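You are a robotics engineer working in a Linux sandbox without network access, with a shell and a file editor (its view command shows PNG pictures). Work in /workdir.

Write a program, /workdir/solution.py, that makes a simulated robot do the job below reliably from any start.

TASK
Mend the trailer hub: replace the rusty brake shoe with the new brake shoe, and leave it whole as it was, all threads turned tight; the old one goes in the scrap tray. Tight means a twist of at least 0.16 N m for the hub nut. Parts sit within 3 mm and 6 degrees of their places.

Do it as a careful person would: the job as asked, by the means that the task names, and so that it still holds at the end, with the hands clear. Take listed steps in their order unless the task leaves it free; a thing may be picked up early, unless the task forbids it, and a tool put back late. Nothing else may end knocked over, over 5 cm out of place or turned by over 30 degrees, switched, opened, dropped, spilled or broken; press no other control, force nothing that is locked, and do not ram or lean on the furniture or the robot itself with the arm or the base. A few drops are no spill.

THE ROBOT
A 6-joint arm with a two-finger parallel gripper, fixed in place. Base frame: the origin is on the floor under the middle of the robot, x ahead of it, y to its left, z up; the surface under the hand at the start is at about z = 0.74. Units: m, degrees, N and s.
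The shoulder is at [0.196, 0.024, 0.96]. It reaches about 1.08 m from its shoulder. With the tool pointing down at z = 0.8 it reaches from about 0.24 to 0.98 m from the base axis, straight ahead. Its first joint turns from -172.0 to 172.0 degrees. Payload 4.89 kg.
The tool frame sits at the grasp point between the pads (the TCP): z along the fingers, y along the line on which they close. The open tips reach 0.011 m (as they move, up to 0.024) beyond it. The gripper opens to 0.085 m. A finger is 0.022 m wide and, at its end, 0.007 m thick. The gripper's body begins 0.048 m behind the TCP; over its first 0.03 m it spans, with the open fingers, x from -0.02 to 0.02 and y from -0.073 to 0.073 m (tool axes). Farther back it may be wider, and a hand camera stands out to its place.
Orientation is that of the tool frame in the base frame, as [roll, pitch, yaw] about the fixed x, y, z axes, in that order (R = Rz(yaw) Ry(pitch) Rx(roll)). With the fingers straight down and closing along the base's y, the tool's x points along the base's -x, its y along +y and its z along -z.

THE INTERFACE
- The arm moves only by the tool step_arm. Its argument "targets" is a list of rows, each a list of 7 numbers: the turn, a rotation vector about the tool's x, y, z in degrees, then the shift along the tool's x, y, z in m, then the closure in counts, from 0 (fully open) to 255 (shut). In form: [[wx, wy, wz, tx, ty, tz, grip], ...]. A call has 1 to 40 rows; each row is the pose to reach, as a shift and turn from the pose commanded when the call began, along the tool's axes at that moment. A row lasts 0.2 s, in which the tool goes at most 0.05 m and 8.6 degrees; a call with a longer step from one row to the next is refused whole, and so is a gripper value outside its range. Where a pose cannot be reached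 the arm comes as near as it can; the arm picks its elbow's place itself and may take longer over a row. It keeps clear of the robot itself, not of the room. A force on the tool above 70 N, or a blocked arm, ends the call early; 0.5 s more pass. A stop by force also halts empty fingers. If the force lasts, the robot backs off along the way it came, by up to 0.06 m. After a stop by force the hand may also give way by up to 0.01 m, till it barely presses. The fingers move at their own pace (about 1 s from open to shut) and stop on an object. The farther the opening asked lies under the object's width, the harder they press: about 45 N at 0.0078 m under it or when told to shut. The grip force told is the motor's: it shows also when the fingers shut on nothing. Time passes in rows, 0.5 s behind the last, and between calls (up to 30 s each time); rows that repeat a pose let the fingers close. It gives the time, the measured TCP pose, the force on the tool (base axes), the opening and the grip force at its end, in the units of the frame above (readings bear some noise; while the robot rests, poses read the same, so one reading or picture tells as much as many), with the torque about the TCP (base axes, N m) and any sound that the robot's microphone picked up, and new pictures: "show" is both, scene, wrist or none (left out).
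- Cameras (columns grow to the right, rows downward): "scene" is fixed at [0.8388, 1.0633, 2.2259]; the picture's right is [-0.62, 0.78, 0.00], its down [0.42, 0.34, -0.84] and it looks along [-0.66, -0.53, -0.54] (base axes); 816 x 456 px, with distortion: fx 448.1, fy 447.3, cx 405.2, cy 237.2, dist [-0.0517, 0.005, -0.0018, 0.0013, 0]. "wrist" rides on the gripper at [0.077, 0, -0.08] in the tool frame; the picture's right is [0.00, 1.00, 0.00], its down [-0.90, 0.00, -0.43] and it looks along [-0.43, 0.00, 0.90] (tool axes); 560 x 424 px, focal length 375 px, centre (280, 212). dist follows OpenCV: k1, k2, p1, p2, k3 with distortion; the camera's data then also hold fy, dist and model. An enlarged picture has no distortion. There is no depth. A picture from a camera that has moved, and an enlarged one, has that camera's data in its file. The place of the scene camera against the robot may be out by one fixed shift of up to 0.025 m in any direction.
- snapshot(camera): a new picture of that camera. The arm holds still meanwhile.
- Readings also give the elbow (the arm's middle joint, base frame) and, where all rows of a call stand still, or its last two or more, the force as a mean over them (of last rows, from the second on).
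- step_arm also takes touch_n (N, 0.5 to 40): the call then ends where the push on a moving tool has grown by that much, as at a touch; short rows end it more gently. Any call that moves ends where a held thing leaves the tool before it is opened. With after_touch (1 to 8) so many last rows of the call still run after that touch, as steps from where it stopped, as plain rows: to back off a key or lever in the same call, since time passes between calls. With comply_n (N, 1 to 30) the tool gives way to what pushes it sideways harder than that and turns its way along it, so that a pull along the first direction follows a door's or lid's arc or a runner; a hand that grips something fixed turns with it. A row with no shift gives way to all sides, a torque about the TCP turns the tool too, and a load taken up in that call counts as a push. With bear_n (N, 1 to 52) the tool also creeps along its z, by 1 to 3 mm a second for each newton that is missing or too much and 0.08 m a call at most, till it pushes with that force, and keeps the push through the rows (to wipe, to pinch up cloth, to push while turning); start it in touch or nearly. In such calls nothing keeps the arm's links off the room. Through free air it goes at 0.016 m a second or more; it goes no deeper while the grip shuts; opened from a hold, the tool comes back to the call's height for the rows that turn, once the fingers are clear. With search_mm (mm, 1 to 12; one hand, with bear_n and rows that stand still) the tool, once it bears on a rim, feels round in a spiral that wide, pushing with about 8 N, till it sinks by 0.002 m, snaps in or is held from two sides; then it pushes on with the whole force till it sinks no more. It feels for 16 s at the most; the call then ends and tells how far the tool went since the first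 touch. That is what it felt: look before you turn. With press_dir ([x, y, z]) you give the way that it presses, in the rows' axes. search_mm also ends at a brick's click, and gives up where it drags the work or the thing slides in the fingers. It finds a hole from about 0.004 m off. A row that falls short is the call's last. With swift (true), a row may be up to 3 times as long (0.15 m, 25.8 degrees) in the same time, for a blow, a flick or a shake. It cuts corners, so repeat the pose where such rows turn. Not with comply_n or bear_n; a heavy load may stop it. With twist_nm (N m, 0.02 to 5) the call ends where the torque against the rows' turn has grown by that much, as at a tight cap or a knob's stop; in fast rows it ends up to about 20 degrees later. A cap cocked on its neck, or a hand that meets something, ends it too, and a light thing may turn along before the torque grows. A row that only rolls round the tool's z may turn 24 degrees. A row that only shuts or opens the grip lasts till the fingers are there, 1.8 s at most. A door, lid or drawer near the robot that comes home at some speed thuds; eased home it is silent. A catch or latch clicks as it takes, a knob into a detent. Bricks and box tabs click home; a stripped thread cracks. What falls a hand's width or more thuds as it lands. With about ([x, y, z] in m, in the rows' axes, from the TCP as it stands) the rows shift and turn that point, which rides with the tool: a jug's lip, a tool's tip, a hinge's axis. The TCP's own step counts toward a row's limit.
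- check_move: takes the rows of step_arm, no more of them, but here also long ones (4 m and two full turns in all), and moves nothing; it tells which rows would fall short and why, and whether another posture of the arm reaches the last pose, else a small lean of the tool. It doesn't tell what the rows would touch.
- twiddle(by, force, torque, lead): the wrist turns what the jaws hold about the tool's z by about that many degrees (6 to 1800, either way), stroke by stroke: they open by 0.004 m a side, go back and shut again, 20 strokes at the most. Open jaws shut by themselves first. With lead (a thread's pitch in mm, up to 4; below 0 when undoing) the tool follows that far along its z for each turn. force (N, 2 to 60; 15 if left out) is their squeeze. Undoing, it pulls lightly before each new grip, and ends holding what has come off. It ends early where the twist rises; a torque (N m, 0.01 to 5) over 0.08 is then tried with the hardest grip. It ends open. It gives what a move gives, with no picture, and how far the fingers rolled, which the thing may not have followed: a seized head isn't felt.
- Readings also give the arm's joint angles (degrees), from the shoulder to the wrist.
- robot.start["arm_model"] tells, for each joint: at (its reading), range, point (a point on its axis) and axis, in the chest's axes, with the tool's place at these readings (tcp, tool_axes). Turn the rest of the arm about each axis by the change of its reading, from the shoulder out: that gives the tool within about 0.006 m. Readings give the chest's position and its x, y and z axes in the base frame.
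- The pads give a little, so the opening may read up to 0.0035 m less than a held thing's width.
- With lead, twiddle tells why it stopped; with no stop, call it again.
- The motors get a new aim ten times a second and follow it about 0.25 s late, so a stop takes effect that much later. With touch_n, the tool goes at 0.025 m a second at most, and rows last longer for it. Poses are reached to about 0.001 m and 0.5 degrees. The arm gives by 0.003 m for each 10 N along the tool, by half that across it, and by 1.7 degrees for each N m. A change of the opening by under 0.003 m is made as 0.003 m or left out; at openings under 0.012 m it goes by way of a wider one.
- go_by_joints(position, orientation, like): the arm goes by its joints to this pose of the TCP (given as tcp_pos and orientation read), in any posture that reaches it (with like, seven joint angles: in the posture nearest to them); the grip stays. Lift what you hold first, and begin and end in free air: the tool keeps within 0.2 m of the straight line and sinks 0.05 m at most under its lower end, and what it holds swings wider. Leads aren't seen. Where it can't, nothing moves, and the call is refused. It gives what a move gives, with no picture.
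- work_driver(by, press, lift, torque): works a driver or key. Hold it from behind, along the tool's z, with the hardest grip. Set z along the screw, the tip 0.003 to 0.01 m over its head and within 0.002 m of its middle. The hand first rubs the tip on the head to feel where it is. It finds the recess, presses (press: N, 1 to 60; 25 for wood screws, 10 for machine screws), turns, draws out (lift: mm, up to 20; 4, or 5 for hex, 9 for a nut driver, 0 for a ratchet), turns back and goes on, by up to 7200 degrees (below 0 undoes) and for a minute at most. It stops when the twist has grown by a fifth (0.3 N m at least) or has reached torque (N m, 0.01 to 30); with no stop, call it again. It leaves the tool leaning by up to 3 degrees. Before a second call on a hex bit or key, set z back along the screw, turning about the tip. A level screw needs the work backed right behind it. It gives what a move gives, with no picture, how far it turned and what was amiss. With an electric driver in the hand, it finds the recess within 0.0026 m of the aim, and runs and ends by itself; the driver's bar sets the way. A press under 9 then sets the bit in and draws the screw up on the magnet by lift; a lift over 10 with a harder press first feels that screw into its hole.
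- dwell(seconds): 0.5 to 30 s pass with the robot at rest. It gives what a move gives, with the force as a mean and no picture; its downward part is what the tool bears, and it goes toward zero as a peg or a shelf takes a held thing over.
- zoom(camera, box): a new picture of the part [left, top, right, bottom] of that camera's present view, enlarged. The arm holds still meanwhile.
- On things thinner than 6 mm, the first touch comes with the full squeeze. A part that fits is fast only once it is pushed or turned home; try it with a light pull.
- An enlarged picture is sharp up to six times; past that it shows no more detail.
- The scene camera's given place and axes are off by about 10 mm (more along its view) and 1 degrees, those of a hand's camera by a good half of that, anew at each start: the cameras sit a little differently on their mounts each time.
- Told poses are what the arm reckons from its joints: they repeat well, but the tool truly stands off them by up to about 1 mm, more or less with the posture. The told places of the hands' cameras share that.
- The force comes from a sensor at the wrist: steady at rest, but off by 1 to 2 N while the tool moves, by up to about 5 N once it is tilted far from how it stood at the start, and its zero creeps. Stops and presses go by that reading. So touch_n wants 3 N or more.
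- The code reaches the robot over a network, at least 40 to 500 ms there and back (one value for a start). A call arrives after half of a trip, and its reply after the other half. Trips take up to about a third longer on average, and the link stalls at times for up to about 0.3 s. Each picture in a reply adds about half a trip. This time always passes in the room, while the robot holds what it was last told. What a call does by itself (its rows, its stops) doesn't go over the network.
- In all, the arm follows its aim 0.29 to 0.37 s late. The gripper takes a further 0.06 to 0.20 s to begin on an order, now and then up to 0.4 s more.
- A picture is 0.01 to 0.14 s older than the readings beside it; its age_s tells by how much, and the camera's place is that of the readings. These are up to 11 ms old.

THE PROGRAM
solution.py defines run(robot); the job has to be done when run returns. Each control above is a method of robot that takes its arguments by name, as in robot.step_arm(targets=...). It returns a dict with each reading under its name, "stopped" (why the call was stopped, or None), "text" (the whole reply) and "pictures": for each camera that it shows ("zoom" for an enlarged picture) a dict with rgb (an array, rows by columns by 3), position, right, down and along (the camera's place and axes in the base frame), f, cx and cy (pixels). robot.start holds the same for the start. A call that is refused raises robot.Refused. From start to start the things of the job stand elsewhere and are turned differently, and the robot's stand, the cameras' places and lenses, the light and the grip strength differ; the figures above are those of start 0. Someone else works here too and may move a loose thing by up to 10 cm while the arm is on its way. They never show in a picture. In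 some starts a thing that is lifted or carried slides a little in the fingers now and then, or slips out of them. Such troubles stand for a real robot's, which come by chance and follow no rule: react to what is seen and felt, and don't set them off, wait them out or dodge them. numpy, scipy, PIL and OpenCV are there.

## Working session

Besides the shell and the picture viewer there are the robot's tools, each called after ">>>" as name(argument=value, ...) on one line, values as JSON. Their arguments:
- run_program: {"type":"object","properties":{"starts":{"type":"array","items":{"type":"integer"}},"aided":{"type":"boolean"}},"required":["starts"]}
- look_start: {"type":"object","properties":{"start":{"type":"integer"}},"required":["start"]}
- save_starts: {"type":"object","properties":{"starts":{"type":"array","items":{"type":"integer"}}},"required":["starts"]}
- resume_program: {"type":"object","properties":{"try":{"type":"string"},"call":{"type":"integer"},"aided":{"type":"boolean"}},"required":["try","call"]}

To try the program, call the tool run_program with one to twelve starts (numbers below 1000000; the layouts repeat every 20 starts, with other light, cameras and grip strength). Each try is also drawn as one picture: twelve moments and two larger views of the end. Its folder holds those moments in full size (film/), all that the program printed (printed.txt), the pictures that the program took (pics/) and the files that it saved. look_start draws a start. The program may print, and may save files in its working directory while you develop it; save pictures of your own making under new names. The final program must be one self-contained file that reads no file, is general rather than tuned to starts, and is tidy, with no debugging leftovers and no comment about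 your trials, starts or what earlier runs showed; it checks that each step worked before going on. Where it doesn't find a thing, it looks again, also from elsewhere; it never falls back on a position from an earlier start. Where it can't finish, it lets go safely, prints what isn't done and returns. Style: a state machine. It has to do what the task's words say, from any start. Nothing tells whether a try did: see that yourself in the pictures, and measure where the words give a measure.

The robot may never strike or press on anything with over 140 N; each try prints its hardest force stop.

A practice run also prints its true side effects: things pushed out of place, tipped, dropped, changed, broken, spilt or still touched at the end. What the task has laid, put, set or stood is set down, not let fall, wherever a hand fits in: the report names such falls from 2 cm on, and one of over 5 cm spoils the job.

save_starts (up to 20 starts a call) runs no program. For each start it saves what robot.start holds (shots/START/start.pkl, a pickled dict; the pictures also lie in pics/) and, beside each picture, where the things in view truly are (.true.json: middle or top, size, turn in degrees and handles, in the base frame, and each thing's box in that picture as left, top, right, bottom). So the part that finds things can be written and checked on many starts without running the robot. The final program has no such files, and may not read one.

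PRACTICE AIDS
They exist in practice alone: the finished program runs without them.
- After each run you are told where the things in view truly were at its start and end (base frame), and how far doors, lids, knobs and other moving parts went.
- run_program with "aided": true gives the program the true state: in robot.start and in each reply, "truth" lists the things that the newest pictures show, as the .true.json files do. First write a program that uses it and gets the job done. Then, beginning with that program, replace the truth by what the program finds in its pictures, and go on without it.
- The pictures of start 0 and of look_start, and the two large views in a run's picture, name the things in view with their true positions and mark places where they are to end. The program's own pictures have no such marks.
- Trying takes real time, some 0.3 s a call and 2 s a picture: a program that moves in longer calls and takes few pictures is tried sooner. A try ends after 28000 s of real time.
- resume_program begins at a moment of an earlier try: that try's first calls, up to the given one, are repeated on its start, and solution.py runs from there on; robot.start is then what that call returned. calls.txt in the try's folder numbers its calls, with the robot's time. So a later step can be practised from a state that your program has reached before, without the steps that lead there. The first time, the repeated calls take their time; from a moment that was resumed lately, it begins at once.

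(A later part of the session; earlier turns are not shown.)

```bash
cd /workdir && ls && wc -l src/*.py && cat mk.sh dev.py drop1.py && cat src/a_base.py src/b_vision.py
```

```text
arm.py
arm_dbg.py
ck.py
ck.sh
collect.py
dev.py
drop1.py
e0.py
e1.py
e2.py
e3.py
e4.py
ed.py
full.py
h0.py
h1.py
h2.py
h3.py
h4.py
h5.py
h6.py
h7.py
lg.py
lg.sh
lib.py
m.png
m0.png
mk.sh
mock.py
mock2.py
mont.py
mounts.pkl
o1.txt
o2.txt
ortho.py
pics
pk.py
res.py
runs
sheet.png
sheet.py
sheet2.png
sheet2.py
shots
solution.py
src
src_032
src_035
src_037
start0
t1.py
t10.py
t2.py
t3.py
t4.py
t5.py
t6.py
t7.py
t8.py
t9.py
u0.py
u1.py
u2.py
u3.py
w1.py
w2.py
w3.py
w4.py
w5.py
w6.py
w7.py
x1.py
  109 src/a_base.py
  224 src/b_vision.py
  366 src/c_parts.py
  185 src/d_arm.py
  190 src/e_bench.py
  551 src/f_job.py
 1625 total
#!/bin/bash
cat src/*.py > full.py
if [ "$1" = final ]; then cp full.py solution.py; else cat full.py dev.py $@ > solution.py; fi
python -c "import solution"


# ================================================================ practice only
import pickle, sys, time, traceback, base64, builtins
LOG=[]; DIGEST=[]
def print(*a):
    s=' '.join(map(str,a)); LOG.append(s)
    if not s.startswith((' ','#')): DIGEST.append(s[:150])
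DROP=None   # function (job, random) -> path length at which to let go
SKIP=False
class Spy:
    def __init__(s,r):
        s.r=r; s.start=r.start; s.Refused=r.Refused; s.n=0; s.t=0; s.truth=[]; s.k=0; s.job=None; s.state=''; s.drop=None; s.dropped=set()
        s.rng=np.random.default_rng(int(r.start['pictures']['wrist']['rgb'].sum()) if r.start.get('pictures') and 'wrist' in r.start['pictures'] else 0)
    def inject(s,k):
        rows=np.array(k['targets']); d=np.cumsum(np.linalg.norm(np.diff(np.vstack([np.zeros(3),rows[:,3:6]]),axis=0),axis=1))
        if d[-1]<=s.drop: s.drop-=d[-1]; return None
        i=int(np.argmax(d>s.drop)); s.drop=None; j=s.job; s.dropped.add(j.step); shut=k['targets'][-1][6]
        opened=int(255*(1-min(j.grasp.width+.009,FULL_OPENING)/FULL_OPENING)); T=[list(r) for r in k['targets'][:min(i+3,38)]]; T+=[list(T[-1])]
        for r in T[i:]: r[6]=opened
        s.r.step_arm(targets=T); x=s.r.step_arm(targets=[[0,0,0,0,0,0,shut]]); s.n+=1
        print(f'DROP {j.part.name} at',mm(j.hub.local(j.arm.aim.point(rows[i,3:6])))); return {**x,'stopped':'the thing left the tool'}
    def __getattr__(s,name):
        def call(**k):
            s.n+=1; j=s.job; x=None
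            if name=='step_arm' and s.drop is not None and j.arm.holding and 'touch_n' not in k and sys._getframe(2).f_code.co_name=='go': x=s.inject(k)
            x=x or getattr(s.r,name)(**k); s.t=x.get('t',s.t)
            if name=='snapshot':
                s.truth=x.get('truth') or []; p=dict(x['pictures']['wrist']); p['rgb']=cv2.imencode('.jpg',p['rgb'][:,:,::-1],[1,96,cv2.IMWRITE_JPEG_SAMPLING_FACTOR,cv2.IMWRITE_JPEG_SAMPLING_FACTOR_444])[1]
                st=lambda P:None if P is None else (P.centre,P.axes)
                pickle.dump((p,{k:v for k,v in j.arm.now.items() if k not in('pictures','truth')},s.truth,dict(mount=j.mount,hub=st(j.hub),hold=st(j.hold),seat=st(j.part and j.part.seat),pose=st(j.part and j.part.pose))),open(f"v{s.k:03d}_{s.state}_{(j.part.name if j.part else '').replace(' ','-')}.pkl",'wb')); s.k+=1
            elif name!='check_move':
                h=[l for l in x['text'].split('\n') if l.startswith('heard')]; st=x['stopped'] or ''
                if h or (st and 'as much as' not in st) or name=='twiddle' or np.linalg.norm(x['force'])>25 and s.state!='PRESS': print(f'      [{s.n}]',name,h,st[:70],'F',x['force'],'w',x['grip_width'],'at',mm(j.hub.local(np.array(x['tcp_pos']))) if j.hub else '')
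                if s.state=='INSERT' and ('touch_n' in k or sys._getframe(2).f_code.co_name=='push'):
                    L=sys._getframe(3).f_locals
                    if 'free' in L: print('      in',mm(np.array(x['tcp_pos'])-L['tool'].centre,1),np.round(x['force']-L['free'],1))
            elif 'every row is in reach' not in x['text']: print('      unreachable',mm(j.hub.local(j.arm.aim.point(k['targets'][-1][3:6]))) if j.hub else '',x['text'][:90].replace('\n',' '))
            return x
        return call
def mm(v,d=0): return '('+' '.join(f'{x*1000:.{d}f}' for x in v)+')'
OFF={'brake drum':[0,0,-.012],'return spring':[0,0,-.005],'new brake shoe':[.0475,0,0],'rusty brake shoe':[.0475,0,0]}
def versus(spy,part,pose):
    c=pose.point(OFF.get(part.name,[0,0,0])); o=[o for o in spy.truth if o['name']==part.name.replace('new ','') and 'centre' in o]
    if not o: return 'no truth'
    o=min(o,key=lambda o:np.linalg.norm(o['centre']-c)); return f"err{mm(c-o['centre'])} true tilt {o['tilt']}"
_fit=fit; FITS=[]
def fit(views,colour,outline,pose,*a,**k):
    p=_fit(views,colour,outline,pose,*a,**k)
    if sys._getframe(2).f_code.co_name in('confirm','survey','is_scrapped','<listcomp>') and sys._getframe(3).f_code.co_name!='search' or sys._getframe(1).f_code.co_name=='gauge': FITS.append(f'{p.match:.2f}/{p.score:.2f}d{np.linalg.norm(p.centre-pose.centre)*1000:.1f}t{p.tilt:.0f}')
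    return p
_search=search
def search(view,part,levels,possible):
    R=_search(view,part,levels,possible); FITS.append('S['+' '.join(f'{p.match:.2f}/{p.score:.2f}' for p in R[:1])+']'); return R
_calibrate=calibrate
def calibrate(s,g):
    R=_calibrate(s,g); FITS.append(f'n{len(s)} rms{R[2]:.2f} mount{mm(R[0][:3],1)}{np.degrees(R[0][3:]).round(2)}'); return R
def instrument(spy,J):
    for st in State:
        n=st.name.lower()
        if not hasattr(Job,n): continue
        def w(f,st):
            def g():
                spy.state=st.name; k=spy.k; FITS.clear()
                try: return f()
                except GiveUp as e:
                    if not SKIP or J.bench is None or J.arm.holding: raise
                    print('SKIP',J.describe(J.goal,J.part),e); J.part.pose=None if J.part is not J.drum else J.part.pose; J.part.seated=False; return State.NEXT
                finally:
                    p=J.part
                    if st is State.NEXT:
                        print(f'#{J.step} {J.describe(J.goal,p)} t={spy.t:.0f} call={spy.n}'); open('log.txt','w').write('\n'.join(LOG)+'\n')
                        D={k:v for k,v in J.__dict__.items() if k not in('robot','arm','view') and not callable(v)}; A={k:v for k,v in J.arm.__dict__.items() if k not in('robot','now')}
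                        try: open(f'ck{J.step:02d}_{spy.n}.ck','wb').write(dumps((D,A)))
                        except Exception as e: print(' no checkpoint',e)
                    elif st in(State.LOCATE,State.APPROACH) and FITS:
                        print(f'  {st.name} v{k}',*FITS,*(('seated' if p.seated else mm(J.hub.local(p.pose.point(p.nose)))+f' tilt {p.pose.tilt:.0f}',versus(spy,p,p.pose)) if p.pose else ()))
                    elif st is State.CALIBRATE: print('  CAL',*FITS,'level %.4f'%J.hub.centre[2],versus(spy,J.drum,J.hub.shifted(.0825*UP)))
                    elif st is State.GRIP:
                        print(f'  GRIP w={J.arm.opening} yaw {wrap(yaw_of(J.grasp.tool.axes)-J.hub.yaw):.0f} lean {180-J.grasp.tool.tilt:.0f} cost {J.grasp.cost:.1f} fits {J.grasp.fits}')
                        spy.drop=DROP(J,spy.rng) if DROP and J.step not in spy.dropped else None
                    elif st in(State.PRESS,State.TIGHTEN): print(' ',st.name,'fast',p.fast)
                    elif FITS or st in(State.SET_DOWN,State.RECOVER): print(f'  {st.name} v{k}',*FITS,mm(J.hub.local(J.arm.pose.centre)) if J.hub else '')
            return g
        setattr(J,n,w(getattr(J,n),st))
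def dumps(x):
    import io
    class P(pickle.Pickler):
        def persistent_id(s,o): return ('c',o.__name__) if isinstance(o,type) and globals().get(o.__name__) is o and o.__module__==Job.__module__ else ('g',o.name) if isinstance(o,Goal) else None
    b=io.BytesIO(); P(b).dump(x); return b.getvalue()
def loads(b):
    import io
    class U(pickle.Unpickler):
        def persistent_load(s,i): return globals()[i[1]] if i[0]=='c' else Goal[i[1]]
    return U(io.BytesIO(b)).load()
CHECKPOINT=None
def prepare(J,spy): pass
def run(robot):
    spy=Spy(robot)
    if CHECKPOINT:
        D,A=loads(base64.b64decode(CHECKPOINT)); spy.start={**robot.start,'arm_model':{'point':[[0,0,0]],'tcp':[0,0,0],'axis':[[0,0,1]]*2,'range':[[0,175]]*7},'chest position':np.zeros(3)}
    J=spy.job=Job(spy)
    if CHECKPOINT: J.__dict__.update(D); J.arm.__dict__.update(A); J.step-=1
    instrument(spy,J); prepare(J,spy)
    try: J.run()
    except Exception: print(traceback.format_exc()); DIGEST.append(traceback.format_exc()[-600:])
    print('END t',spy.t,'calls',spy.n); open('log.txt','w').write('\n'.join(LOG)+'\n')
    builtins.print('\n'.join(DIGEST[-3:]))
SKIP=True
def DROP(J,r):
    if r.random()>(.9 if isinstance(J.part,Shoe) else .25 if J.goal is Goal.PARKED and J.part in J.hub_parts else .6): return None
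    return r.uniform(.03,.38 if isinstance(J.part,(Shoe,ReturnSpring,Drum,DustCap)) else .16 if J.part.ahead else .25)
def prepare(J,spy):
    f=J.count_round
    def count_round():
        if sys._getframe(1).f_code.co_name=='run': J.rounds+=1
        else: f()
    J.count_round=count_round
    global ROUNDS; ROUNDS=12
"""Replaces the rusty brake shoe of a trailer hub and puts the hub together again.

The wrist camera finds every part by fitting its outline to the pictures. A state
machine takes the parts in turn, and looks at each again after it has moved it.
"""
from dataclasses import dataclass
from enum import Enum, auto
from itertools import chain, islice, product

import cv2
import numpy as np
from scipy.optimize import least_squares
from scipy.spatial.transform import Rotation

UP = np.array([0.0, 0.0, 1.0])
LEVEL = np.eye(3)


class Trouble(Exception):
    """A step did not work; the part has to be looked at again."""


class GiveUp(Exception):
    """The job cannot be finished."""


# ---------------------------------------------------------------- geometry

def wrap(angle, period=360.0):
    return (angle + period / 2) % period - period / 2


def polar(radius, angle, z=0.0):
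    return np.array([radius * np.cos(np.radians(angle)), radius * np.sin(np.radians(angle)), z])


def heading(vector):
    return float(np.degrees(np.arctan2(vector[1], vector[0])))


def span(a, b):
    """Level distance between points."""
    return np.linalg.norm((np.asarray(a) - b)[..., :2], axis=-1)


def at_height(point, z):
    return np.array([point[0], point[1], z])


def turn(axis, angle):
    return Rotation.from_euler(axis, angle, degrees=True).as_matrix()


def down(yaw, lean=0.0, roll=0.0):
    """Fingers down, the camera on the side of yaw; lean swings the fingertips to that side, roll across it."""
    return turn("z", yaw) @ turn("x", 180 + roll) @ turn("y", lean)


def astride(line):
    """Fingers that close along a line, as nearly down as that allows."""
    fingers = line * line[2] - UP
    fingers /= np.linalg.norm(fingers)
    return np.column_stack([np.cross(line, fingers), line, fingers])


def yaw_of(axes):
    """The side on which the camera stands, for these tool axes."""
    return heading(axes[:, 1]) + 90


@dataclass
class Pose:
    """Where a thing is; match is the share of its outline that the pictures bear out."""
    centre: np.ndarray
    axes: np.ndarray
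    match: float = 0.0
    score: float = 0.0

    @property
    def yaw(self):
        return heading(self.axes[:, 0])

    @property
    def tilt(self):
        return float(np.degrees(np.arccos(np.clip(self.axes[2, 2], -1, 1))))

    def point(self, local):
        return self.centre + np.asarray(local) @ self.axes.T

    def local(self, point):
        return (point - self.centre) @ self.axes

    def carry(self, local):
        return Pose(self.point(local.centre), self.axes @ local.axes)

    def relate(self, pose):
        return Pose(self.local(pose.centre), self.axes.T @ pose.axes)

    def shifted(self, shift):
        return Pose(self.centre + shift, self.axes)

    def is_near(self, pose):
        """Whether two poses differ by little but their height."""
        return span(self.centre, pose.centre) < 0.008 and Rotation.from_matrix(self.axes.T @ pose.axes).magnitude() < 0.15


def upright(centre, yaw=0.0):
    return Pose(np.array(centre, float), turn("z", yaw))


# ---------------------------------------------------------------- pictures

HUES = {"red": (0, 16), "rust": (15, 10), "warm": (30, 36), "gold": (47, 18), "green": (131, 35), "blue": (219, 25)}


class View:
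    """A picture and its camera; mount corrects the camera's told place and axes."""

    def __init__(self, picture, mount=np.zeros(6)):
        self.picture = picture
        self.focal = np.array([picture["f"], picture.get("fy", picture["f"])])
        self.middle = np.array([picture["cx"], picture["cy"]]) - 0.5
        self.maps = {}
        self.remount(mount)

    def remount(self, mount):
        told = np.array([self.picture[name] for name in ("right", "down", "along")]).T
        self.position = self.picture["position"] + told @ mount[:3]
        self.axes = told @ Rotation.from_rotvec(mount[3:]).as_matrix()

    def project(self, points):
        seen = (points - self.position.astype(points.dtype)) @ self.axes.astype(points.dtype)
        return seen[..., :2] / np.maximum(seen[..., 2:], 0.01) * self.focal.astype("f4") + self.middle.astype("f4")

    def rays(self, pixels):
        """The lines of sight through pixels, scaled to a fall of one metre."""
        rays = np.c_[(pixels - self.middle) / self.focal, np.ones(len(pixels))] @ self.axes.T
        return rays / np.maximum(-rays[:, 2:], 1e-3)

    def map(self, colour):
        """How much of a colour each pixel has; "light" is plain brightness."""
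        if not self.maps:
            rgb = cv2.GaussianBlur(self.picture["rgb"].astype("f4") / 255, (0, 0), 0.6)
            most, least = rgb.max(2), rgb.min(2)
            greys = rgb[(most - least < 0.3 * most) & (most > 0.15) & (most < 0.9)]
            if len(greys) > 1000:
                rgb /= np.median(greys / greys.mean(1, keepdims=True), axis=0)
            self.maps = {"light": rgb.mean(2), "chroma": rgb.max(2) - rgb.min(2),
                         "hue": cv2.cvtColor(rgb, cv2.COLOR_RGB2HSV)[..., 0]}
        if colour == "brass":
            return self.map("gold") + self.map("light")
        if colour == "copper":
            return np.clip(10 * self.map("warm") - 0.5, 0, 1) * self.map("light")
        if colour not in self.maps:
            hue, width = HUES[colour]
            self.maps[colour] = self.maps["chroma"] * np.clip(1.5 - 1.5 * abs(wrap(self.maps["hue"] - hue)) / width, 0, 1)
        return self.maps[colour]

    def sample(self, colour, points):
        """The colour's amount at a table of points; NaN outside the picture."""
        pixels = np.ascontiguousarray(self.project(points), "f4")
        return cv2.remap(self.map(colour), pixels, None, cv2.INTER_LINEAR, borderValue=np.nan)


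# An outline is a table of edge samples: the point, the way in which the colour
# falls off, the normals of the two faces that meet there, and whether it shows
# only as a silhouette.

def edges(points, outward, face, other=None, silhouette=False):
    columns = np.broadcast_arrays(points, outward, face, face if other is None else other)
    return np.c_[np.hstack(columns), np.full(len(points), silhouette)].astype("f4")


def spokes(count, first=0.0, last=360.0):
    return np.array([polar(1, first + (last - first) * (k + 0.5) / count) for k in range(count)])


def ring(radius, z, count, arc=(0, 360), hole=False, centre=0):
    """A circle on a face that looks up."""
    way = spokes(count, *arc)
    return edges(way * radius + z * UP + centre, -way if hole else way, UP)


def polygon(sides, across, z, count):
    """A regular polygon on a face that looks up, with a flat towards x."""
    half = across / 2 * np.tan(np.pi / sides)
    side = edges(np.array([[across / 2, y, z] for y in np.linspace(-0.85, 0.85, count) * half]), [1, 0, 0], UP)
    return np.vstack([moved(side, turn("z", 360 * k / sides)) for k in range(sides)])


def cylinder(radius, length, count, levels, ends=True):
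    """The silhouette of a cylinder about z."""
    way = spokes(count)
    before, after = way @ turn("z", 180 / count), way @ turn("z", -180 / count)
    parts = [edges(way * radius + z * UP, way, before, after, True)
             for z in (np.arange(levels) + 0.5) / levels * length - length / 2]
    for end in (UP, -UP) if ends else ():
        parts.append(edges(way * radius + end * length / 2, (way + end) / np.sqrt(2), end, way, True))
    return np.vstack(parts)


def moved(outline, axes, shift=0):
    result = outline.copy()
    result[:, :12] = (outline[:, :12].reshape(-1, 3) @ axes.T).reshape(-1, 12)
    result[:, :3] += shift
    return result


def both_faces(*outlines):
    top = np.vstack(outlines)
    return np.vstack([top, moved(top, turn("x", 180))])


def rate(view, colour, outline, centres, axes, probe):
    """Score and match of an outline at many poses, by the fall of colour across its edges."""
    axes = np.asarray(axes, "f4")
    centres = np.asarray(centres, "f4")
    rays = np.einsum("...j,...jk->...k", view.position.astype("f4") - centres, axes)
    first, second = (rays @ outline[:, k:k + 3].T > (outline[:, :3] * outline[:, k:k + 3]).sum(1) for k in (6, 9))
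    live = np.where(outline[:, 12] > 0, first ^ second, first & second)
    used = live.any(0)
    if not used.any():
        return np.zeros(len(centres)), np.zeros(len(centres))
    live, outline = live[:, used], outline[used]
    inner, outer = (view.sample(colour, centres[:, None] + (outline[:, :3] + side * outline[:, 3:6]) @ axes.swapaxes(-1, -2))
                    for side in (-probe, probe))
    fall = np.nan_to_num(inner - outer) * live
    count = np.maximum(live.sum(1), 1)
    return (fall / np.sqrt(abs(fall) + 0.03)).sum(1) / count, (fall > 0.035).sum(1) / count


def fit(views, colour, outline, pose, shift=0.002, rise=0.0, spin=0.0, tilt=0.0, rounds=16):
    """Refines a pose by the cross-entropy method; the spreads say what may change."""
    random = np.random.default_rng(1)
    ray = views[-1].position - pose.centre
    ways = np.array([[1, 0, 0], [0, 1, 0], ray / ray[2]])
    spread = np.r_[shift, shift, rise, np.radians([tilt, tilt, spin])]
    fine = 1.1 * np.linalg.norm(ray) / views[-1].focal[0]

    def judge(steps, probe):
        steps = steps * spread
        centres = pose.centre + steps[:, :3] @ ways
        axes = Rotation.from_rotvec(steps[:, 3:]).as_matrix() @ pose.axes
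        score, match = np.mean([rate(view, colour, outline, centres, axes, probe) for view in views], axis=0)
        return centres, axes, match, score

    mean, cover = np.zeros(6), np.eye(6)
    for probe in np.geomspace(max(fine, min(shift, 0.0015)), fine, rounds):
        steps = mean + random.standard_normal((160, 6)) @ np.linalg.cholesky(cover).T
        steps[0] = mean
        best = steps[np.argsort(0.002 * (steps ** 2).sum(1) - judge(steps, float(probe))[3])[:20]]
        cover = 0.3 * cover + 0.7 * (best - mean).T @ (best - mean) / len(best) + 1e-6 * np.eye(6)
        mean = best.mean(0)
    return Pose(*(value[0] for value in judge(mean[None], float(fine))))


def triangulate(views, part, pose, source):
    """Slides a pose along its line of sight in the source view, to where all the views bear it out best."""
    ray = source.position - pose.centre
    centres = pose.centre + np.outer(np.linspace(-0.04, 0.04, 41), ray / ray[2])
    scores = sum(rate(view, part.colour, part.outline_at(pose.axes), centres, pose.axes, part.grain)[0] for view in views)
    return Pose(centres[scores.argmax()], pose.axes)


def bright_rays(view, part, level):
    """Lines of sight to the spots that stand out in a part's colour, the strongest first."""
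    scale = view.focal[0] * -view.axes[2, 2] / (view.position[2] - level)
    amount, stride = view.map(part.colour), max(1, round(part.grain * scale))
    blobs = np.subtract(*(cv2.GaussianBlur(amount, (0, 0), k * part.blob * scale) for k in (1, 2.5)))[::stride, ::stride]
    order = np.argsort(-blobs, axis=None)[:20000]
    order = order[blobs.flat[order] > 0.003]
    return view.rays(np.column_stack(np.unravel_index(order, blobs.shape)[::-1]) * stride)


def search(view, part, levels, possible):
    """The likeliest poses of a part in a picture, lying or leaning on one of the levels.

    Many poses are drawn at random; the best of each neighbourhood are bred for some rounds.
    """
    random = np.random.default_rng(2)
    rays, poses = bright_rays(view, part, levels[0]), []

    def turned(axes, spread):
        return Rotation.from_rotvec(random.standard_normal((len(axes), 3)) * spread, degrees=True).as_matrix() @ axes

    for rank, (rest, height) in enumerate(part.rests):
        def judge(anchors, axes, outline=part.outline_at(rest)):
            return np.concatenate([rate(view, part.colour, outline, anchors[k:k + 4000] - axes[k:k + 4000] @ part.anchor,
                                        axes[k:k + 4000], 0.7 * part.grain)[0] for k in range(0, len(axes), 4000)])

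        drawn = []
        for level in levels:
            fall = view.position[2] - level - height
            usable = rays[possible(view.position + rays * (fall - rest[2] @ part.anchor), level)][:2000]
            count = part.draws * len(usable) // (3 if rank else 1)
            if count:
                axes = Rotation.from_rotvec(np.outer(random.uniform(0, 2 * np.pi, count), UP)).as_matrix() @ rest
                axes = turned(axes, np.outer(random.choice([0, 1, 1], count), [part.leaning, part.leaning, 0]))
                falls = fall + part.depth(rest) - part.depth(axes) - axes[:, 2] @ part.anchor
                anchors = view.position + usable[(random.random(count) ** 2 * len(usable)).astype(int)] * falls[:, None]
                drawn.append((anchors, axes, judge(anchors, axes)))
        if not drawn:
            continue
        anchors, axes, scores = map(np.concatenate, zip(*drawn))
        step = min(np.degrees(part.grain / part.radius), 8)
        for size, families in zip(np.linspace(1.5, 0.5, 9), (120, 120, 90, 60, 45, 30, 20, 15, 10)):
            order = np.argsort(-scores)[:3000]
            order = order[np.sort(np.unique(np.round(anchors[order] / (3 * part.grain)), axis=0, return_index=True)[1])]
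            anchors, axes = (np.repeat(values[order[:families]], 40, axis=0) for values in (anchors, axes))
            sizes = np.where(np.arange(len(axes)) % 40, size, 0)[:, None]
            steps, sight = random.standard_normal(anchors.shape) * sizes, view.position - anchors
            anchors += steps * [0.5, 0.5, 0] * part.grain + steps[:, 2:] * sight / sight[:, 2:] * 0.03 * part.radius
            axes = turned(axes, sizes * step)
            scores = judge(anchors, axes)
            best = scores.reshape(-1, 40).argmax(1) + np.arange(0, len(axes), 40)
            anchors, axes, scores = anchors[best], axes[best], scores[best]
        poses += [part.fit([view], Pose(anchors[k] - axes[k] @ part.anchor, axes[k]), 0.5 * part.grain, 0.03 * part.radius, 2, 2)
                  for k in np.argsort(-scores)[:3]]
    return sorted(poses, key=lambda pose: -pose.score)


def calibrate(sightings, guess):
    """The camera's mount and a fixed thing's pose, from (view, point on the thing, pixel)."""
    def misses(values):
        pose = upright([*values[6:8], guess.centre[2]], values[8])
        for view in {view for view, _, _ in sightings}:
            view.remount(values[:6])
        return np.r_[np.ravel([view.project(pose.point(point)) - pixel for view, point, pixel in sightings]),
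                     values[:3] / 0.05, values[3:6] / 0.05]

    found = least_squares(misses, np.r_[np.zeros(6), guess.centre[:2], guess.yaw], loss="soft_l1", f_scale=0.3,
                          x_scale=[0.001] * 3 + [0.005] * 3 + [0.001, 0.001, 1]).x
    return found[:6], upright([*found[6:8], guess.centre[2]], found[8]), float(np.sqrt(np.mean(misses(found) ** 2)))
```

```bash
cd /workdir && cat src/c_parts.py
```

```text
# ---------------------------------------------------------------- parts

FULL_OPENING = 0.0853
BOLT_HOLES = spokes(4) * 0.05
ON_SIDE = turn("y", 90)
TILTS = [(lean, 0) for lean in (0, *range(-22, -5, 4), *range(6, 61, 6))]   # lean and roll of the hand


def circles(*rings, arc=(0, 360)):
    """Points on circles about z, each given by its radius and height."""
    return np.array([polar(radius, angle, z) for radius, z in rings for angle in np.linspace(*arc, 25)])


def tip_reach(opening):
    """How far the fingertips stand beyond the TCP at this opening."""
    return 0.024 - 0.935 * (0.05715 - np.sqrt(0.05715 ** 2 - (opening / 2 - 0.005) ** 2))


@dataclass
class Grasp:
    tool: Pose
    width: float
    opening: float
    cost: float = 0.0
    fits: bool = True       # the part can be put on its seat from this grasp

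    def leaned(self, lean):
        """The same grasp with the hand swung about the fingertips."""
        tips = self.tool.point(tip_reach(self.width) * UP) + 0.011 * abs(np.sin(np.radians(lean))) * UP
        return pinch(tips, self.tool.axes @ turn("y", lean), self.width, self.opening, self.cost + abs(lean) / 10, False)


def pinch(point, axes, width, opening, cost=0.0, fits=True):
    """The grasp whose fingertips close on a point."""
    return Grasp(Pose(point - axes[:, 2] * tip_reach(width), axes), width, opening, cost, fits)


class Part:
    """A round part, with z along its axis. Subclasses hold the measures of each kind."""
    name = colour = outline = side_outline = None
    kin = None              # parts of one kin can be mistaken for each other
    home = (0, 0, 0)        # its seat, in the brake's frame
    spot = (0, 0)           # where it waits on the pan, in the hub's frame
    radius = foot = top = 0.0
    hull = None             # points that span it
    width = opening = 0.0   # of the jaws, holding it and on their way in
    squeeze = FULL_OPENING  # how far under its width the jaws are sent
    tip = 0.0               # height of the fingertips over its centre
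    waist = 0.0             # where along its axis it is held when it lies on its side
    ahead = 0.0             # how far it sits in front of the TCP
    entry = 0.0             # height over its seat at which it meets its pin
    proud = 0.003           # height over its seat at which it may be let go
    play = 0.002            # how far off its seat it may seem in a picture
    press = 0.0             # opening of the fingertips that press it home
    clicks = False          # it is heard to go home
    sways = False           # it may hang askew in the jaws
    sided = False           # it matters which face is up
    spin = 0.0              # how far it may seem turned on its seat
    period = 0              # the turn after which it looks the same; 0 if round
    lies = [LEVEL]          # the ways in which it can lie
    tilts = TILTS           # those of the hand that may right it
    grain, blob = 0.002, 0.012      # sizes of its least feature, and of the spot that gives it away
    draws, leaning = 12, 15         # poses to try at each spot, and the spread of their tilt
    middle = anchor = nose = np.zeros(3)    # its middle, the point to look for, and the one to aim with

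    def __init__(self):
        self.pose = self.seat = None
        self.hand = self.gaze = self.side = None    # the hand's yaw: at the seat, to look at the seat, where it is now
        self.sure = self.seated = self.fast = False     # its pose is no mere guess; it is on its seat; it is home

    def mount(self, frame, facing, gaze):
        """Puts it on its seat in this frame."""
        self.pose = self.seat = upright(frame.point(self.home), frame.yaw)
        self.hand, self.gaze, self.side = gaze if self.ahead else facing, gaze, gaze
        self.sure = self.seated = self.fast = True
        return self

    def off_seat(self, pose):
        return span(pose.point(self.nose), self.seat.point(self.nose))

    def sits(self, pose):
        """Whether a pose lies over its seat."""
        return self.off_seat(pose) < self.play and (self.period < 180 or abs(wrap(pose.yaw - self.seat.yaw, self.period)) < 4)

    def slant(self, axes):
        """By how many degrees it is off upright."""
        return np.degrees(np.arccos(np.clip(axes[2, 2] if self.sided else abs(axes[2, 2]), -1, 1)))

    def face_up(self, pose):
        """The same pose with z upward, if the two faces are alike."""
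        return pose if self.sided or pose.axes[2, 2] >= 0 else Pose(pose.centre, pose.axes @ turn("x", 180), pose.match, pose.score)

    def depth(self, axes):
        """How far it reaches below its centre."""
        return -(axes[..., 2, :] @ self.hull.T).min(-1)

    def righting(self, hold):
        """The tilts of the hand with the slant that each leaves it at, the best first."""
        slants = [(tilt, self.slant(down(0, *tilt) @ hold.axes)) for tilt in self.tilts]
        return sorted(slants, key=lambda pair: pair[1] + 0.1 * np.hypot(*pair[0]))

    @property
    def rests(self):
        """Axes and height of the ways in which it can lie."""
        return [(axes, self.depth(axes)) for axes in self.lies]

    def posts_at(self, pose):
        """Its body as discs: x, y, z of the top, and radius."""
        hull = pose.point(self.hull)
        return np.array([[*pose.centre[:2], hull[:, 2].max(), span(hull, pose.centre).max()]])

    def outline_at(self, axes):
        return self.outline if self.side_outline is None or abs(axes[2, 2]) > 0.6 else self.side_outline

    def outline_held(self, hold):
        return self.outline

    def find_seat(self, view):
        """Corrects its seat from a picture, if the seat can shift."""

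    def fit(self, views, pose, *spreads, **options):
        return fit(views, self.colour, self.outline_at(pose.axes), pose, *spreads, **options)

    def grasps(self, pose):
        axis = pose.axes[:, 2]
        if abs(axis[2]) < 0.7:
            return [pinch(pose.point(self.waist * UP) - 0.004 * UP, down(heading(axis) + half), self.width,
                          2 * self.radius + 0.014, fits=False) for half in (0, 180)]
        first = pose.yaw + 90 if self.period else self.hand
        return [pinch(pose.centre + self.tip * UP - polar(self.ahead, yaw), down(yaw), self.width, self.opening,
                      8 * abs(polar(1, yaw + 90) @ axis), self.slant(pose.axes) < 5)
                for yaw in first + np.arange(0, 360, self.period or 15)]


class Shaped(Part):
    """A part that takes more than one disc to describe."""
    posts = None

    def posts_at(self, pose):
        radii = self.posts[:, 3]
        return np.c_[pose.point(self.posts[:, :3]) + np.outer(radii * np.sin(np.radians(pose.tilt)), UP), radii]


class DustCap(Part):
    name, colour = "dust cap", "light"
    home, spot = (0, 0, 0.1245), (-0.245, 0.115)
    radius, foot, top = 0.032, 0.0235, 0.0235
    width, opening, tip, waist = 0.05, 0.07, 0.005, 0.012
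    entry, proud, press, clicks, sided = 0.042, 0.004, 0.02, True, True
    hull, lies = circles((0.025, 0.0235), (0.032, -0.0025), (0.032, -0.0235)), [LEVEL, ON_SIDE, turn("y", 106)]
    grain, blob, draws, anchor = 0.003, 0.02, 30, 0.023 * UP
    outline = np.vstack([ring(0.0237, 0.023, 40),
                         edges(spokes(24) * 0.0311 - 0.0015 * UP, spokes(24), UP, spokes(24)),
                         edges(spokes(24) * 0.0246 - 0.0015 * UP, -spokes(24), UP, spokes(24))])
    side_outline = np.vstack([edges(spokes(48) * radius + z * UP, way * UP, spokes(48, 30, 390), spokes(48, -30, 330))
                              for radius, z, way in ((0.0318, -0.0232, -1), (0.0318, -0.003, 1), (0.0248, 0.022, 1))])


class Nut(Part):
    name, colour, kin = "hub nut", "brass", "brass"
    home, spot = (0, 0, 0.132), (-0.033, 0.142)
    radius, foot, top, period = 0.0175, 0.008, 0.008, 60
    width, opening, tip = 0.03, 0.046, -0.005
    entry, proud, spin = 0.019, 0.009, 20
    pitch, torque = 0.0015, 0.35
    hull, lies = circles((0.0173, 0.008), (0.0173, -0.008), arc=(30, 390))[np.arange(50) % 25 % 4 == 0], [LEVEL, ON_SIDE]
    draws, anchor = 30, 0.008 * UP
    outline = both_faces(polygon(6, 0.03, 0.008, 6), ring(0.0104, 0.008, 24, hole=True))


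class Washer(Part):
    name, colour = "thrust washer", "copper"
    home, spot = (0, 0, 0.121), (0.033, 0.142)
    radius, foot, top = 0.019, 0.003, 0.003
    width, opening, tip = 0.038, 0.052, -0.002
    entry, hull = 0.025, circles((0.019, 0.003), (0.019, -0.003))
    outline = both_faces(ring(0.0185, 0.003, 32), ring(0.0106, 0.003, 24, hole=True))


class Bearing(Part):
    name, colour = "small bearing", "blue"
    home, spot = (0, 0, 0.1105), (-0.16, 0.138)
    radius, foot, top = 0.0235, 0.0075, 0.0075
    width, opening, tip = 0.047, 0.06, -0.0005
    entry, proud, press = 0.04, 0.005, 0.029
    hull, lies = circles((0.0235, 0.0075), (0.0235, -0.0075)), [LEVEL, ON_SIDE]
    grain, draws, anchor = 0.0015, 30, 0.0065 * UP
    outline = both_faces(ring(0.0198, 0.0065, 32), ring(0.0169, 0.0065, 32, hole=True))


class Drum(Shaped):
    """Its centre lies in the face that has the bolt holes."""
    name, colour = "brake drum", "light"
    home, spot = (0, 0, 0.0825), (-0.26, -0.045)
    radius, foot, top, period = 0.086, 0.0505, 0.0265, 90
    width, opening, tip = 0.066, FULL_OPENING, 0.0005
    entry, proud, play, spin, sided = 0.115, 0.004, 0.0025, 2, True
    grain, blob, draws, anchor = 0.004, 0.015, 60, np.array([0.05, 0, 0])
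    hull = circles((0.086, 0), (0.086, -0.0505))
    posts = np.array([[0, 0, 0, 0.086], [0, 0, 0.0265, 0.034]])
    outline = np.vstack([ring(0.0639, 0, 48)] + [ring(0.0056, 0, 8, hole=True, centre=hole) for hole in BOLT_HOLES])

    def grasps(self, pose):
        return [pinch(pose.point(self.tip * UP), pose.axes @ down(yaw), self.width, self.opening)
                for yaw in range(0, 360, 90)]


class Hub(Part):
    """The hub as a whole: the drum's bright face with the dust cap over it."""
    colour = "light"
    radius, hull = Drum.radius, circles((Drum.radius, -Drum.home[2]))
    grain, blob, leaning, anchor = 0.004, 0.015, 0, 0.065 * UP
    outline = np.vstack([ring(0.0639, 0, 48), ring(0.0237, 0.065, 24)])


class SteadyCap(Part):
    name, colour, kin = "steady cap", "green", "cap"
    home, spot = (0.06, 0, 0.067), (-0.147, 0.06)
    radius, foot, top = 0.008, 0.005, 0.005
    width, opening, tip, ahead = 0.016, 0.03, -0.0035, 0.003
    entry, proud, press, clicks = 0.01, 0.008, 0.008, True
    hull, lies = circles((0.008, 0.005), (0.008, -0.005)), [LEVEL, ON_SIDE]
    blob = 0.005
    outline = np.vstack([cylinder(0.0079, 0.0098, 24, 2), both_faces(ring(0.0027, 0.005, 6, hole=True))])


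class SteadySpring(Part):
    name, colour, kin = "steady spring", "gold", "brass"
    home, spot = (0.06, 0, 0.0545), (-0.133, 0.015)
    radius, foot, top = 0.0063, 0.0065, 0.0065
    width, opening, tip, ahead = 0.0125, 0.021, -0.0035, 0.003
    entry, play, squeeze = 0.024, 0.003, 0.0045
    hull, lies = circles((0.0063, 0.0065), (0.0063, -0.0065)), [LEVEL, ON_SIDE]
    grain, blob = 0.0015, 0.005
    outline = cylinder(0.0053, 0.0119, 24, 3)


class ReturnSpring(Shaped):
    """A coil along x, with a wire at each end that hooks down into a shoe."""
    name, colour, kin = "return spring", "red", "spring"
    radius, foot, top, girth, period = 0.045, 0.0165, 0.0055, 0.0055, 180
    width, opening, tip, squeeze = 0.046, 0.056, -0.002, 0.008
    entry, proud, play, spin, sways, sided = 0.011, 0.004, 0.004, 1.5, True, True
    blob, draws, nose = 0.006, 60, -0.015 * UP
    hull = np.vstack([circles((girth, 0.023), (girth, -0.023)) @ ON_SIDE.T, [[x, 0, -0.0165] for x in (-0.044, 0.044)]])
    rests = [(turn("x", roll), height) for roll, height in ((0, girth), (22, 0.0155), (72, girth), (112, girth), (155, girth))]
    posts = np.array([[x, 0, 0.0055, 0.006] for x in np.linspace(-0.018, 0.018, 5)]
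                     + [[side * x, 0, -0.0035, 0.003] for side in (-1, 1) for x in (0.028, 0.035, 0.042)])
    outline = np.vstack([moved(cylinder(0.0049, 0.043, 12, 8), ON_SIDE)] + [piece for side in (-1, 1) for piece in (
        moved(cylinder(0.001, 0.018, 8, 4, ends=False), ON_SIDE, [side * 0.0325, 0, -0.0045]),
        moved(cylinder(0.001, 0.012, 8, 4, ends=False), LEVEL, [side * 0.0433, 0, -0.0105]),
        edges(np.array([[side * 0.0433, 0, -0.0165]] * 2), -UP, [0, 1, 0], [0, -1, 0], True))])

    def __init__(self, side):
        super().__init__()
        self.home, self.spot = (0, side * 0.0413, 0.0535), (-side * 0.077, 0.077)

    def outline_held(self, hold):
        """The hooks, which stand out beside the fingers."""
        return self.outline[abs(self.outline[:, 0]) > 0.033]

    def find_seat(self, view):
        """Between the holes in the shoes, which look dark, or bright where they catch the light."""
        holes = []
        for guess in (upright(self.seat.point([x, 0, -0.0055])) for x in (-0.0435, 0.0435)):
            found = max((fit([view], "light", ring(0.003, 0, 16, hole=dark), guess) for dark in (True, False)),
                        key=lambda pose: pose.score)
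            holes.append(found.centre if found.match > 0.6 else guess.centre)
        self.seat = upright(np.mean(holes, axis=0) + 0.0055 * UP, heading(holes[1] - holes[0]))

    def grasps(self, pose):
        """By the ends of the coil, over the wires; else across the coil or by a hook, to get it into the open."""
        grasps = [pinch(pose.centre - 0.003 * UP, down(pose.yaw + half), 2 * self.girth, 0.022, 2, False) for half in (0, 180)]
        for way, lean in product((-1, 1), range(-30, 31, 10)):
            axes = astride(way * pose.axes[:, 0]) @ turn("y", lean)
            tip = max(self.tip, 0.0045 * pose.axes[:, 2] @ axes[:, 2] + 0.0022)
            if tip < 0.0035:
                grasps.append(pinch(pose.centre - tip * axes[:, 2], axes, self.width, self.opening,
                                    abs(lean) / 20, pose.tilt < 8 and not lean))
        for x, ahead, yaw in product((-0.0433, 0.0433), (-0.006, 0.006), pose.yaw + np.arange(0, 360, 45)):
            if pose.tilt > 125:
                grasps.append(pinch(pose.point([x, 0, -0.009]) + polar(ahead, yaw, -0.002), down(yaw), 0.0024, 0.015, 2.5, False))
        return grasps


def shoe_ends(radii, angle, z):
    return np.vstack([edges(np.array([polar(radius, side * angle, z) for radius in radii]),
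                            polar(1, side * (angle + 90)), UP) for side in (-1, 1)])


class Shoe(Shaped):
    """Its centre is that of its arc, and x points to the hole for the steady pin."""
    name, colour, kin = "new brake shoe", "light", "shoe"
    home, spot = (0, 0, 0.0465), (0.23, 0.04)
    radius, foot, top, period = 0.078, 0.0165, 0.0165, 360
    width, opening, tip = 0.0067, 0.018, 0.004
    entry, proud, play, spin, sways = 0.033, 0.005, 0.004, 1, True
    hull = circles((0.078, 0.0165), (0.078, -0.0165), (0.05, 0), arc=(-69, 69))
    lies, tilts = [LEVEL, ON_SIDE, ON_SIDE.T], TILTS + [(0, -44), (0, 44)]
    blob, draws = 0.002, 150
    middle, anchor, nose = np.array([[0.0485, 0, 0], [0.076, 0, 0.0165], [0.06, 0, 0]])
    sides = (20, 32, 13, -20, 56, -56)  # where along the rim to hold it, the best first
    posts = np.array([[*polar(0.0745, angle, z), 0.005] for angle in range(-66, 67, 6) for z in (-0.0165, 0.0165)]
                     + [[*polar(0.061, angle, 0.0015), 0.011] for angle in range(-60, 61, 12)])
    outline = both_faces(ring(0.0737, 0.0165, 40, (-67, 67), hole=True),
                         shoe_ends(np.linspace(0.0745, 0.0772, 4), 68.2, 0.0165),
                         edges(spokes(30, -67, 67) * 0.078 + 0.0165 * UP, spokes(30, -67, 67), UP, -spokes(30, -67, 67)))

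    def outline_held(self, hold):
        """The lining and the holes in front of the fingers; the backing plate shines through the holes."""
        way = spokes(12)
        holes = [edges(polar(0.06, angle) + 0.0032 * way + 0.0015 * face, way, face, -way, True)
                 for angle in (-43.5, 0, 43.5) for face in (UP, -UP)]
        outline = np.vstack([ring(0.0737, 0.0165, 40, (-50, 50), hole=True), *holes])
        return outline[hold.point(outline[:, :3])[:, 0] > 0.015]

    def grasps(self, pose):
        """Through the rim; where it stands on edge, across the rim's width, at a place that is off the ground."""
        if abs(pose.axes[2, 2]) < 0.7:
            ground = pose.centre[2] - self.depth(pose.axes)
            places = [(angle, pose.point(polar(0.0745, angle)) - 0.007 * UP) for angle in range(-54, 55, 9)]
            return [pinch(place, astride(way * pose.axes[:, 2]), 2 * self.foot, 0.047, abs(angle) / 30, False)
                    for (angle, place), way in product(places, (-1, 1)) if place[2] > ground + 0.013]
        grasps = []
        for (rank, side), way in product(enumerate(self.sides), (-1, 1)):
            yaw = way * (side - 90)
            usual = abs(wrap(self.seat.yaw + yaw - self.hand)) < 90
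            grasps.append(pinch(pose.point(polar(0.0742, way * side, self.tip)), pose.axes @ down(yaw), self.width,
                                self.opening, 0.4 * rank + 2 * (not usual), usual and 0 < side < 40))
        return grasps


class RustyShoe(Shoe):
    name, colour = "rusty brake shoe", "rust"
    grain, blob, anchor = 0.003, 0.01, np.array([0.061, 0, 0.0015])
    sides = (-20, -32, 20, -56, 56)
    outline = both_faces(ring(0.0737, 0.0165, 30, (-70, 70)), ring(0.05, 0.0015, 24, (-70, 70), hole=True),
                         shoe_ends(np.linspace(0.052, 0.068, 5), 70, 0.0015))
    side_outline = both_faces(edges(spokes(20, -70, 70) * 0.0725 + 0.0165 * UP, UP, UP, -UP, True),
                              edges(np.array([polar(0.0737, 70, z) for z in np.linspace(-0.015, 0.015, 10)]),
                                    polar(1, 70), UP, -UP, True))


def box_outline(half, count):
    """The silhouette of a box's upper and lower edges."""
    return both_faces(*(edges(way * half @ way * way + np.outer(np.linspace(-0.8, 0.8, count), np.cross(UP, way) * half)
                              + half[2] * UP, way, UP, way, True) for way in spokes(4, -45, 315)))


class Tray(Shaped):
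    name, colour = "scrap tray", "red"
    half = np.array([0.065, 0.095, 0.015])
    radius, foot, top, period = 0.115, 0.015, 0.015, 180
    grain, blob, leaning, hull = 0.005, 0.04, 0, half * [[1, 1, -1]]
    spot, floor = (0.3, 0.1), 0.004
    outline = box_outline(half, 12)
    posts = np.array([[x, y, 0.015, 0.004] if abs(x) > 0.06 or abs(y) > 0.09 else [x, y, -0.011, 0.008]
                      for x in np.linspace(-0.063, 0.063, 11) for y in np.linspace(-0.093, 0.093, 15)])


class Block(Shaped):
    """The adjuster or the expander, between the ends of the shoes."""
    kin, home = "brass", (0, 0.061, 0.063)
    posts = np.array([[x, 0, 0, 0.009] for x in (-0.007, 0.007)])
```

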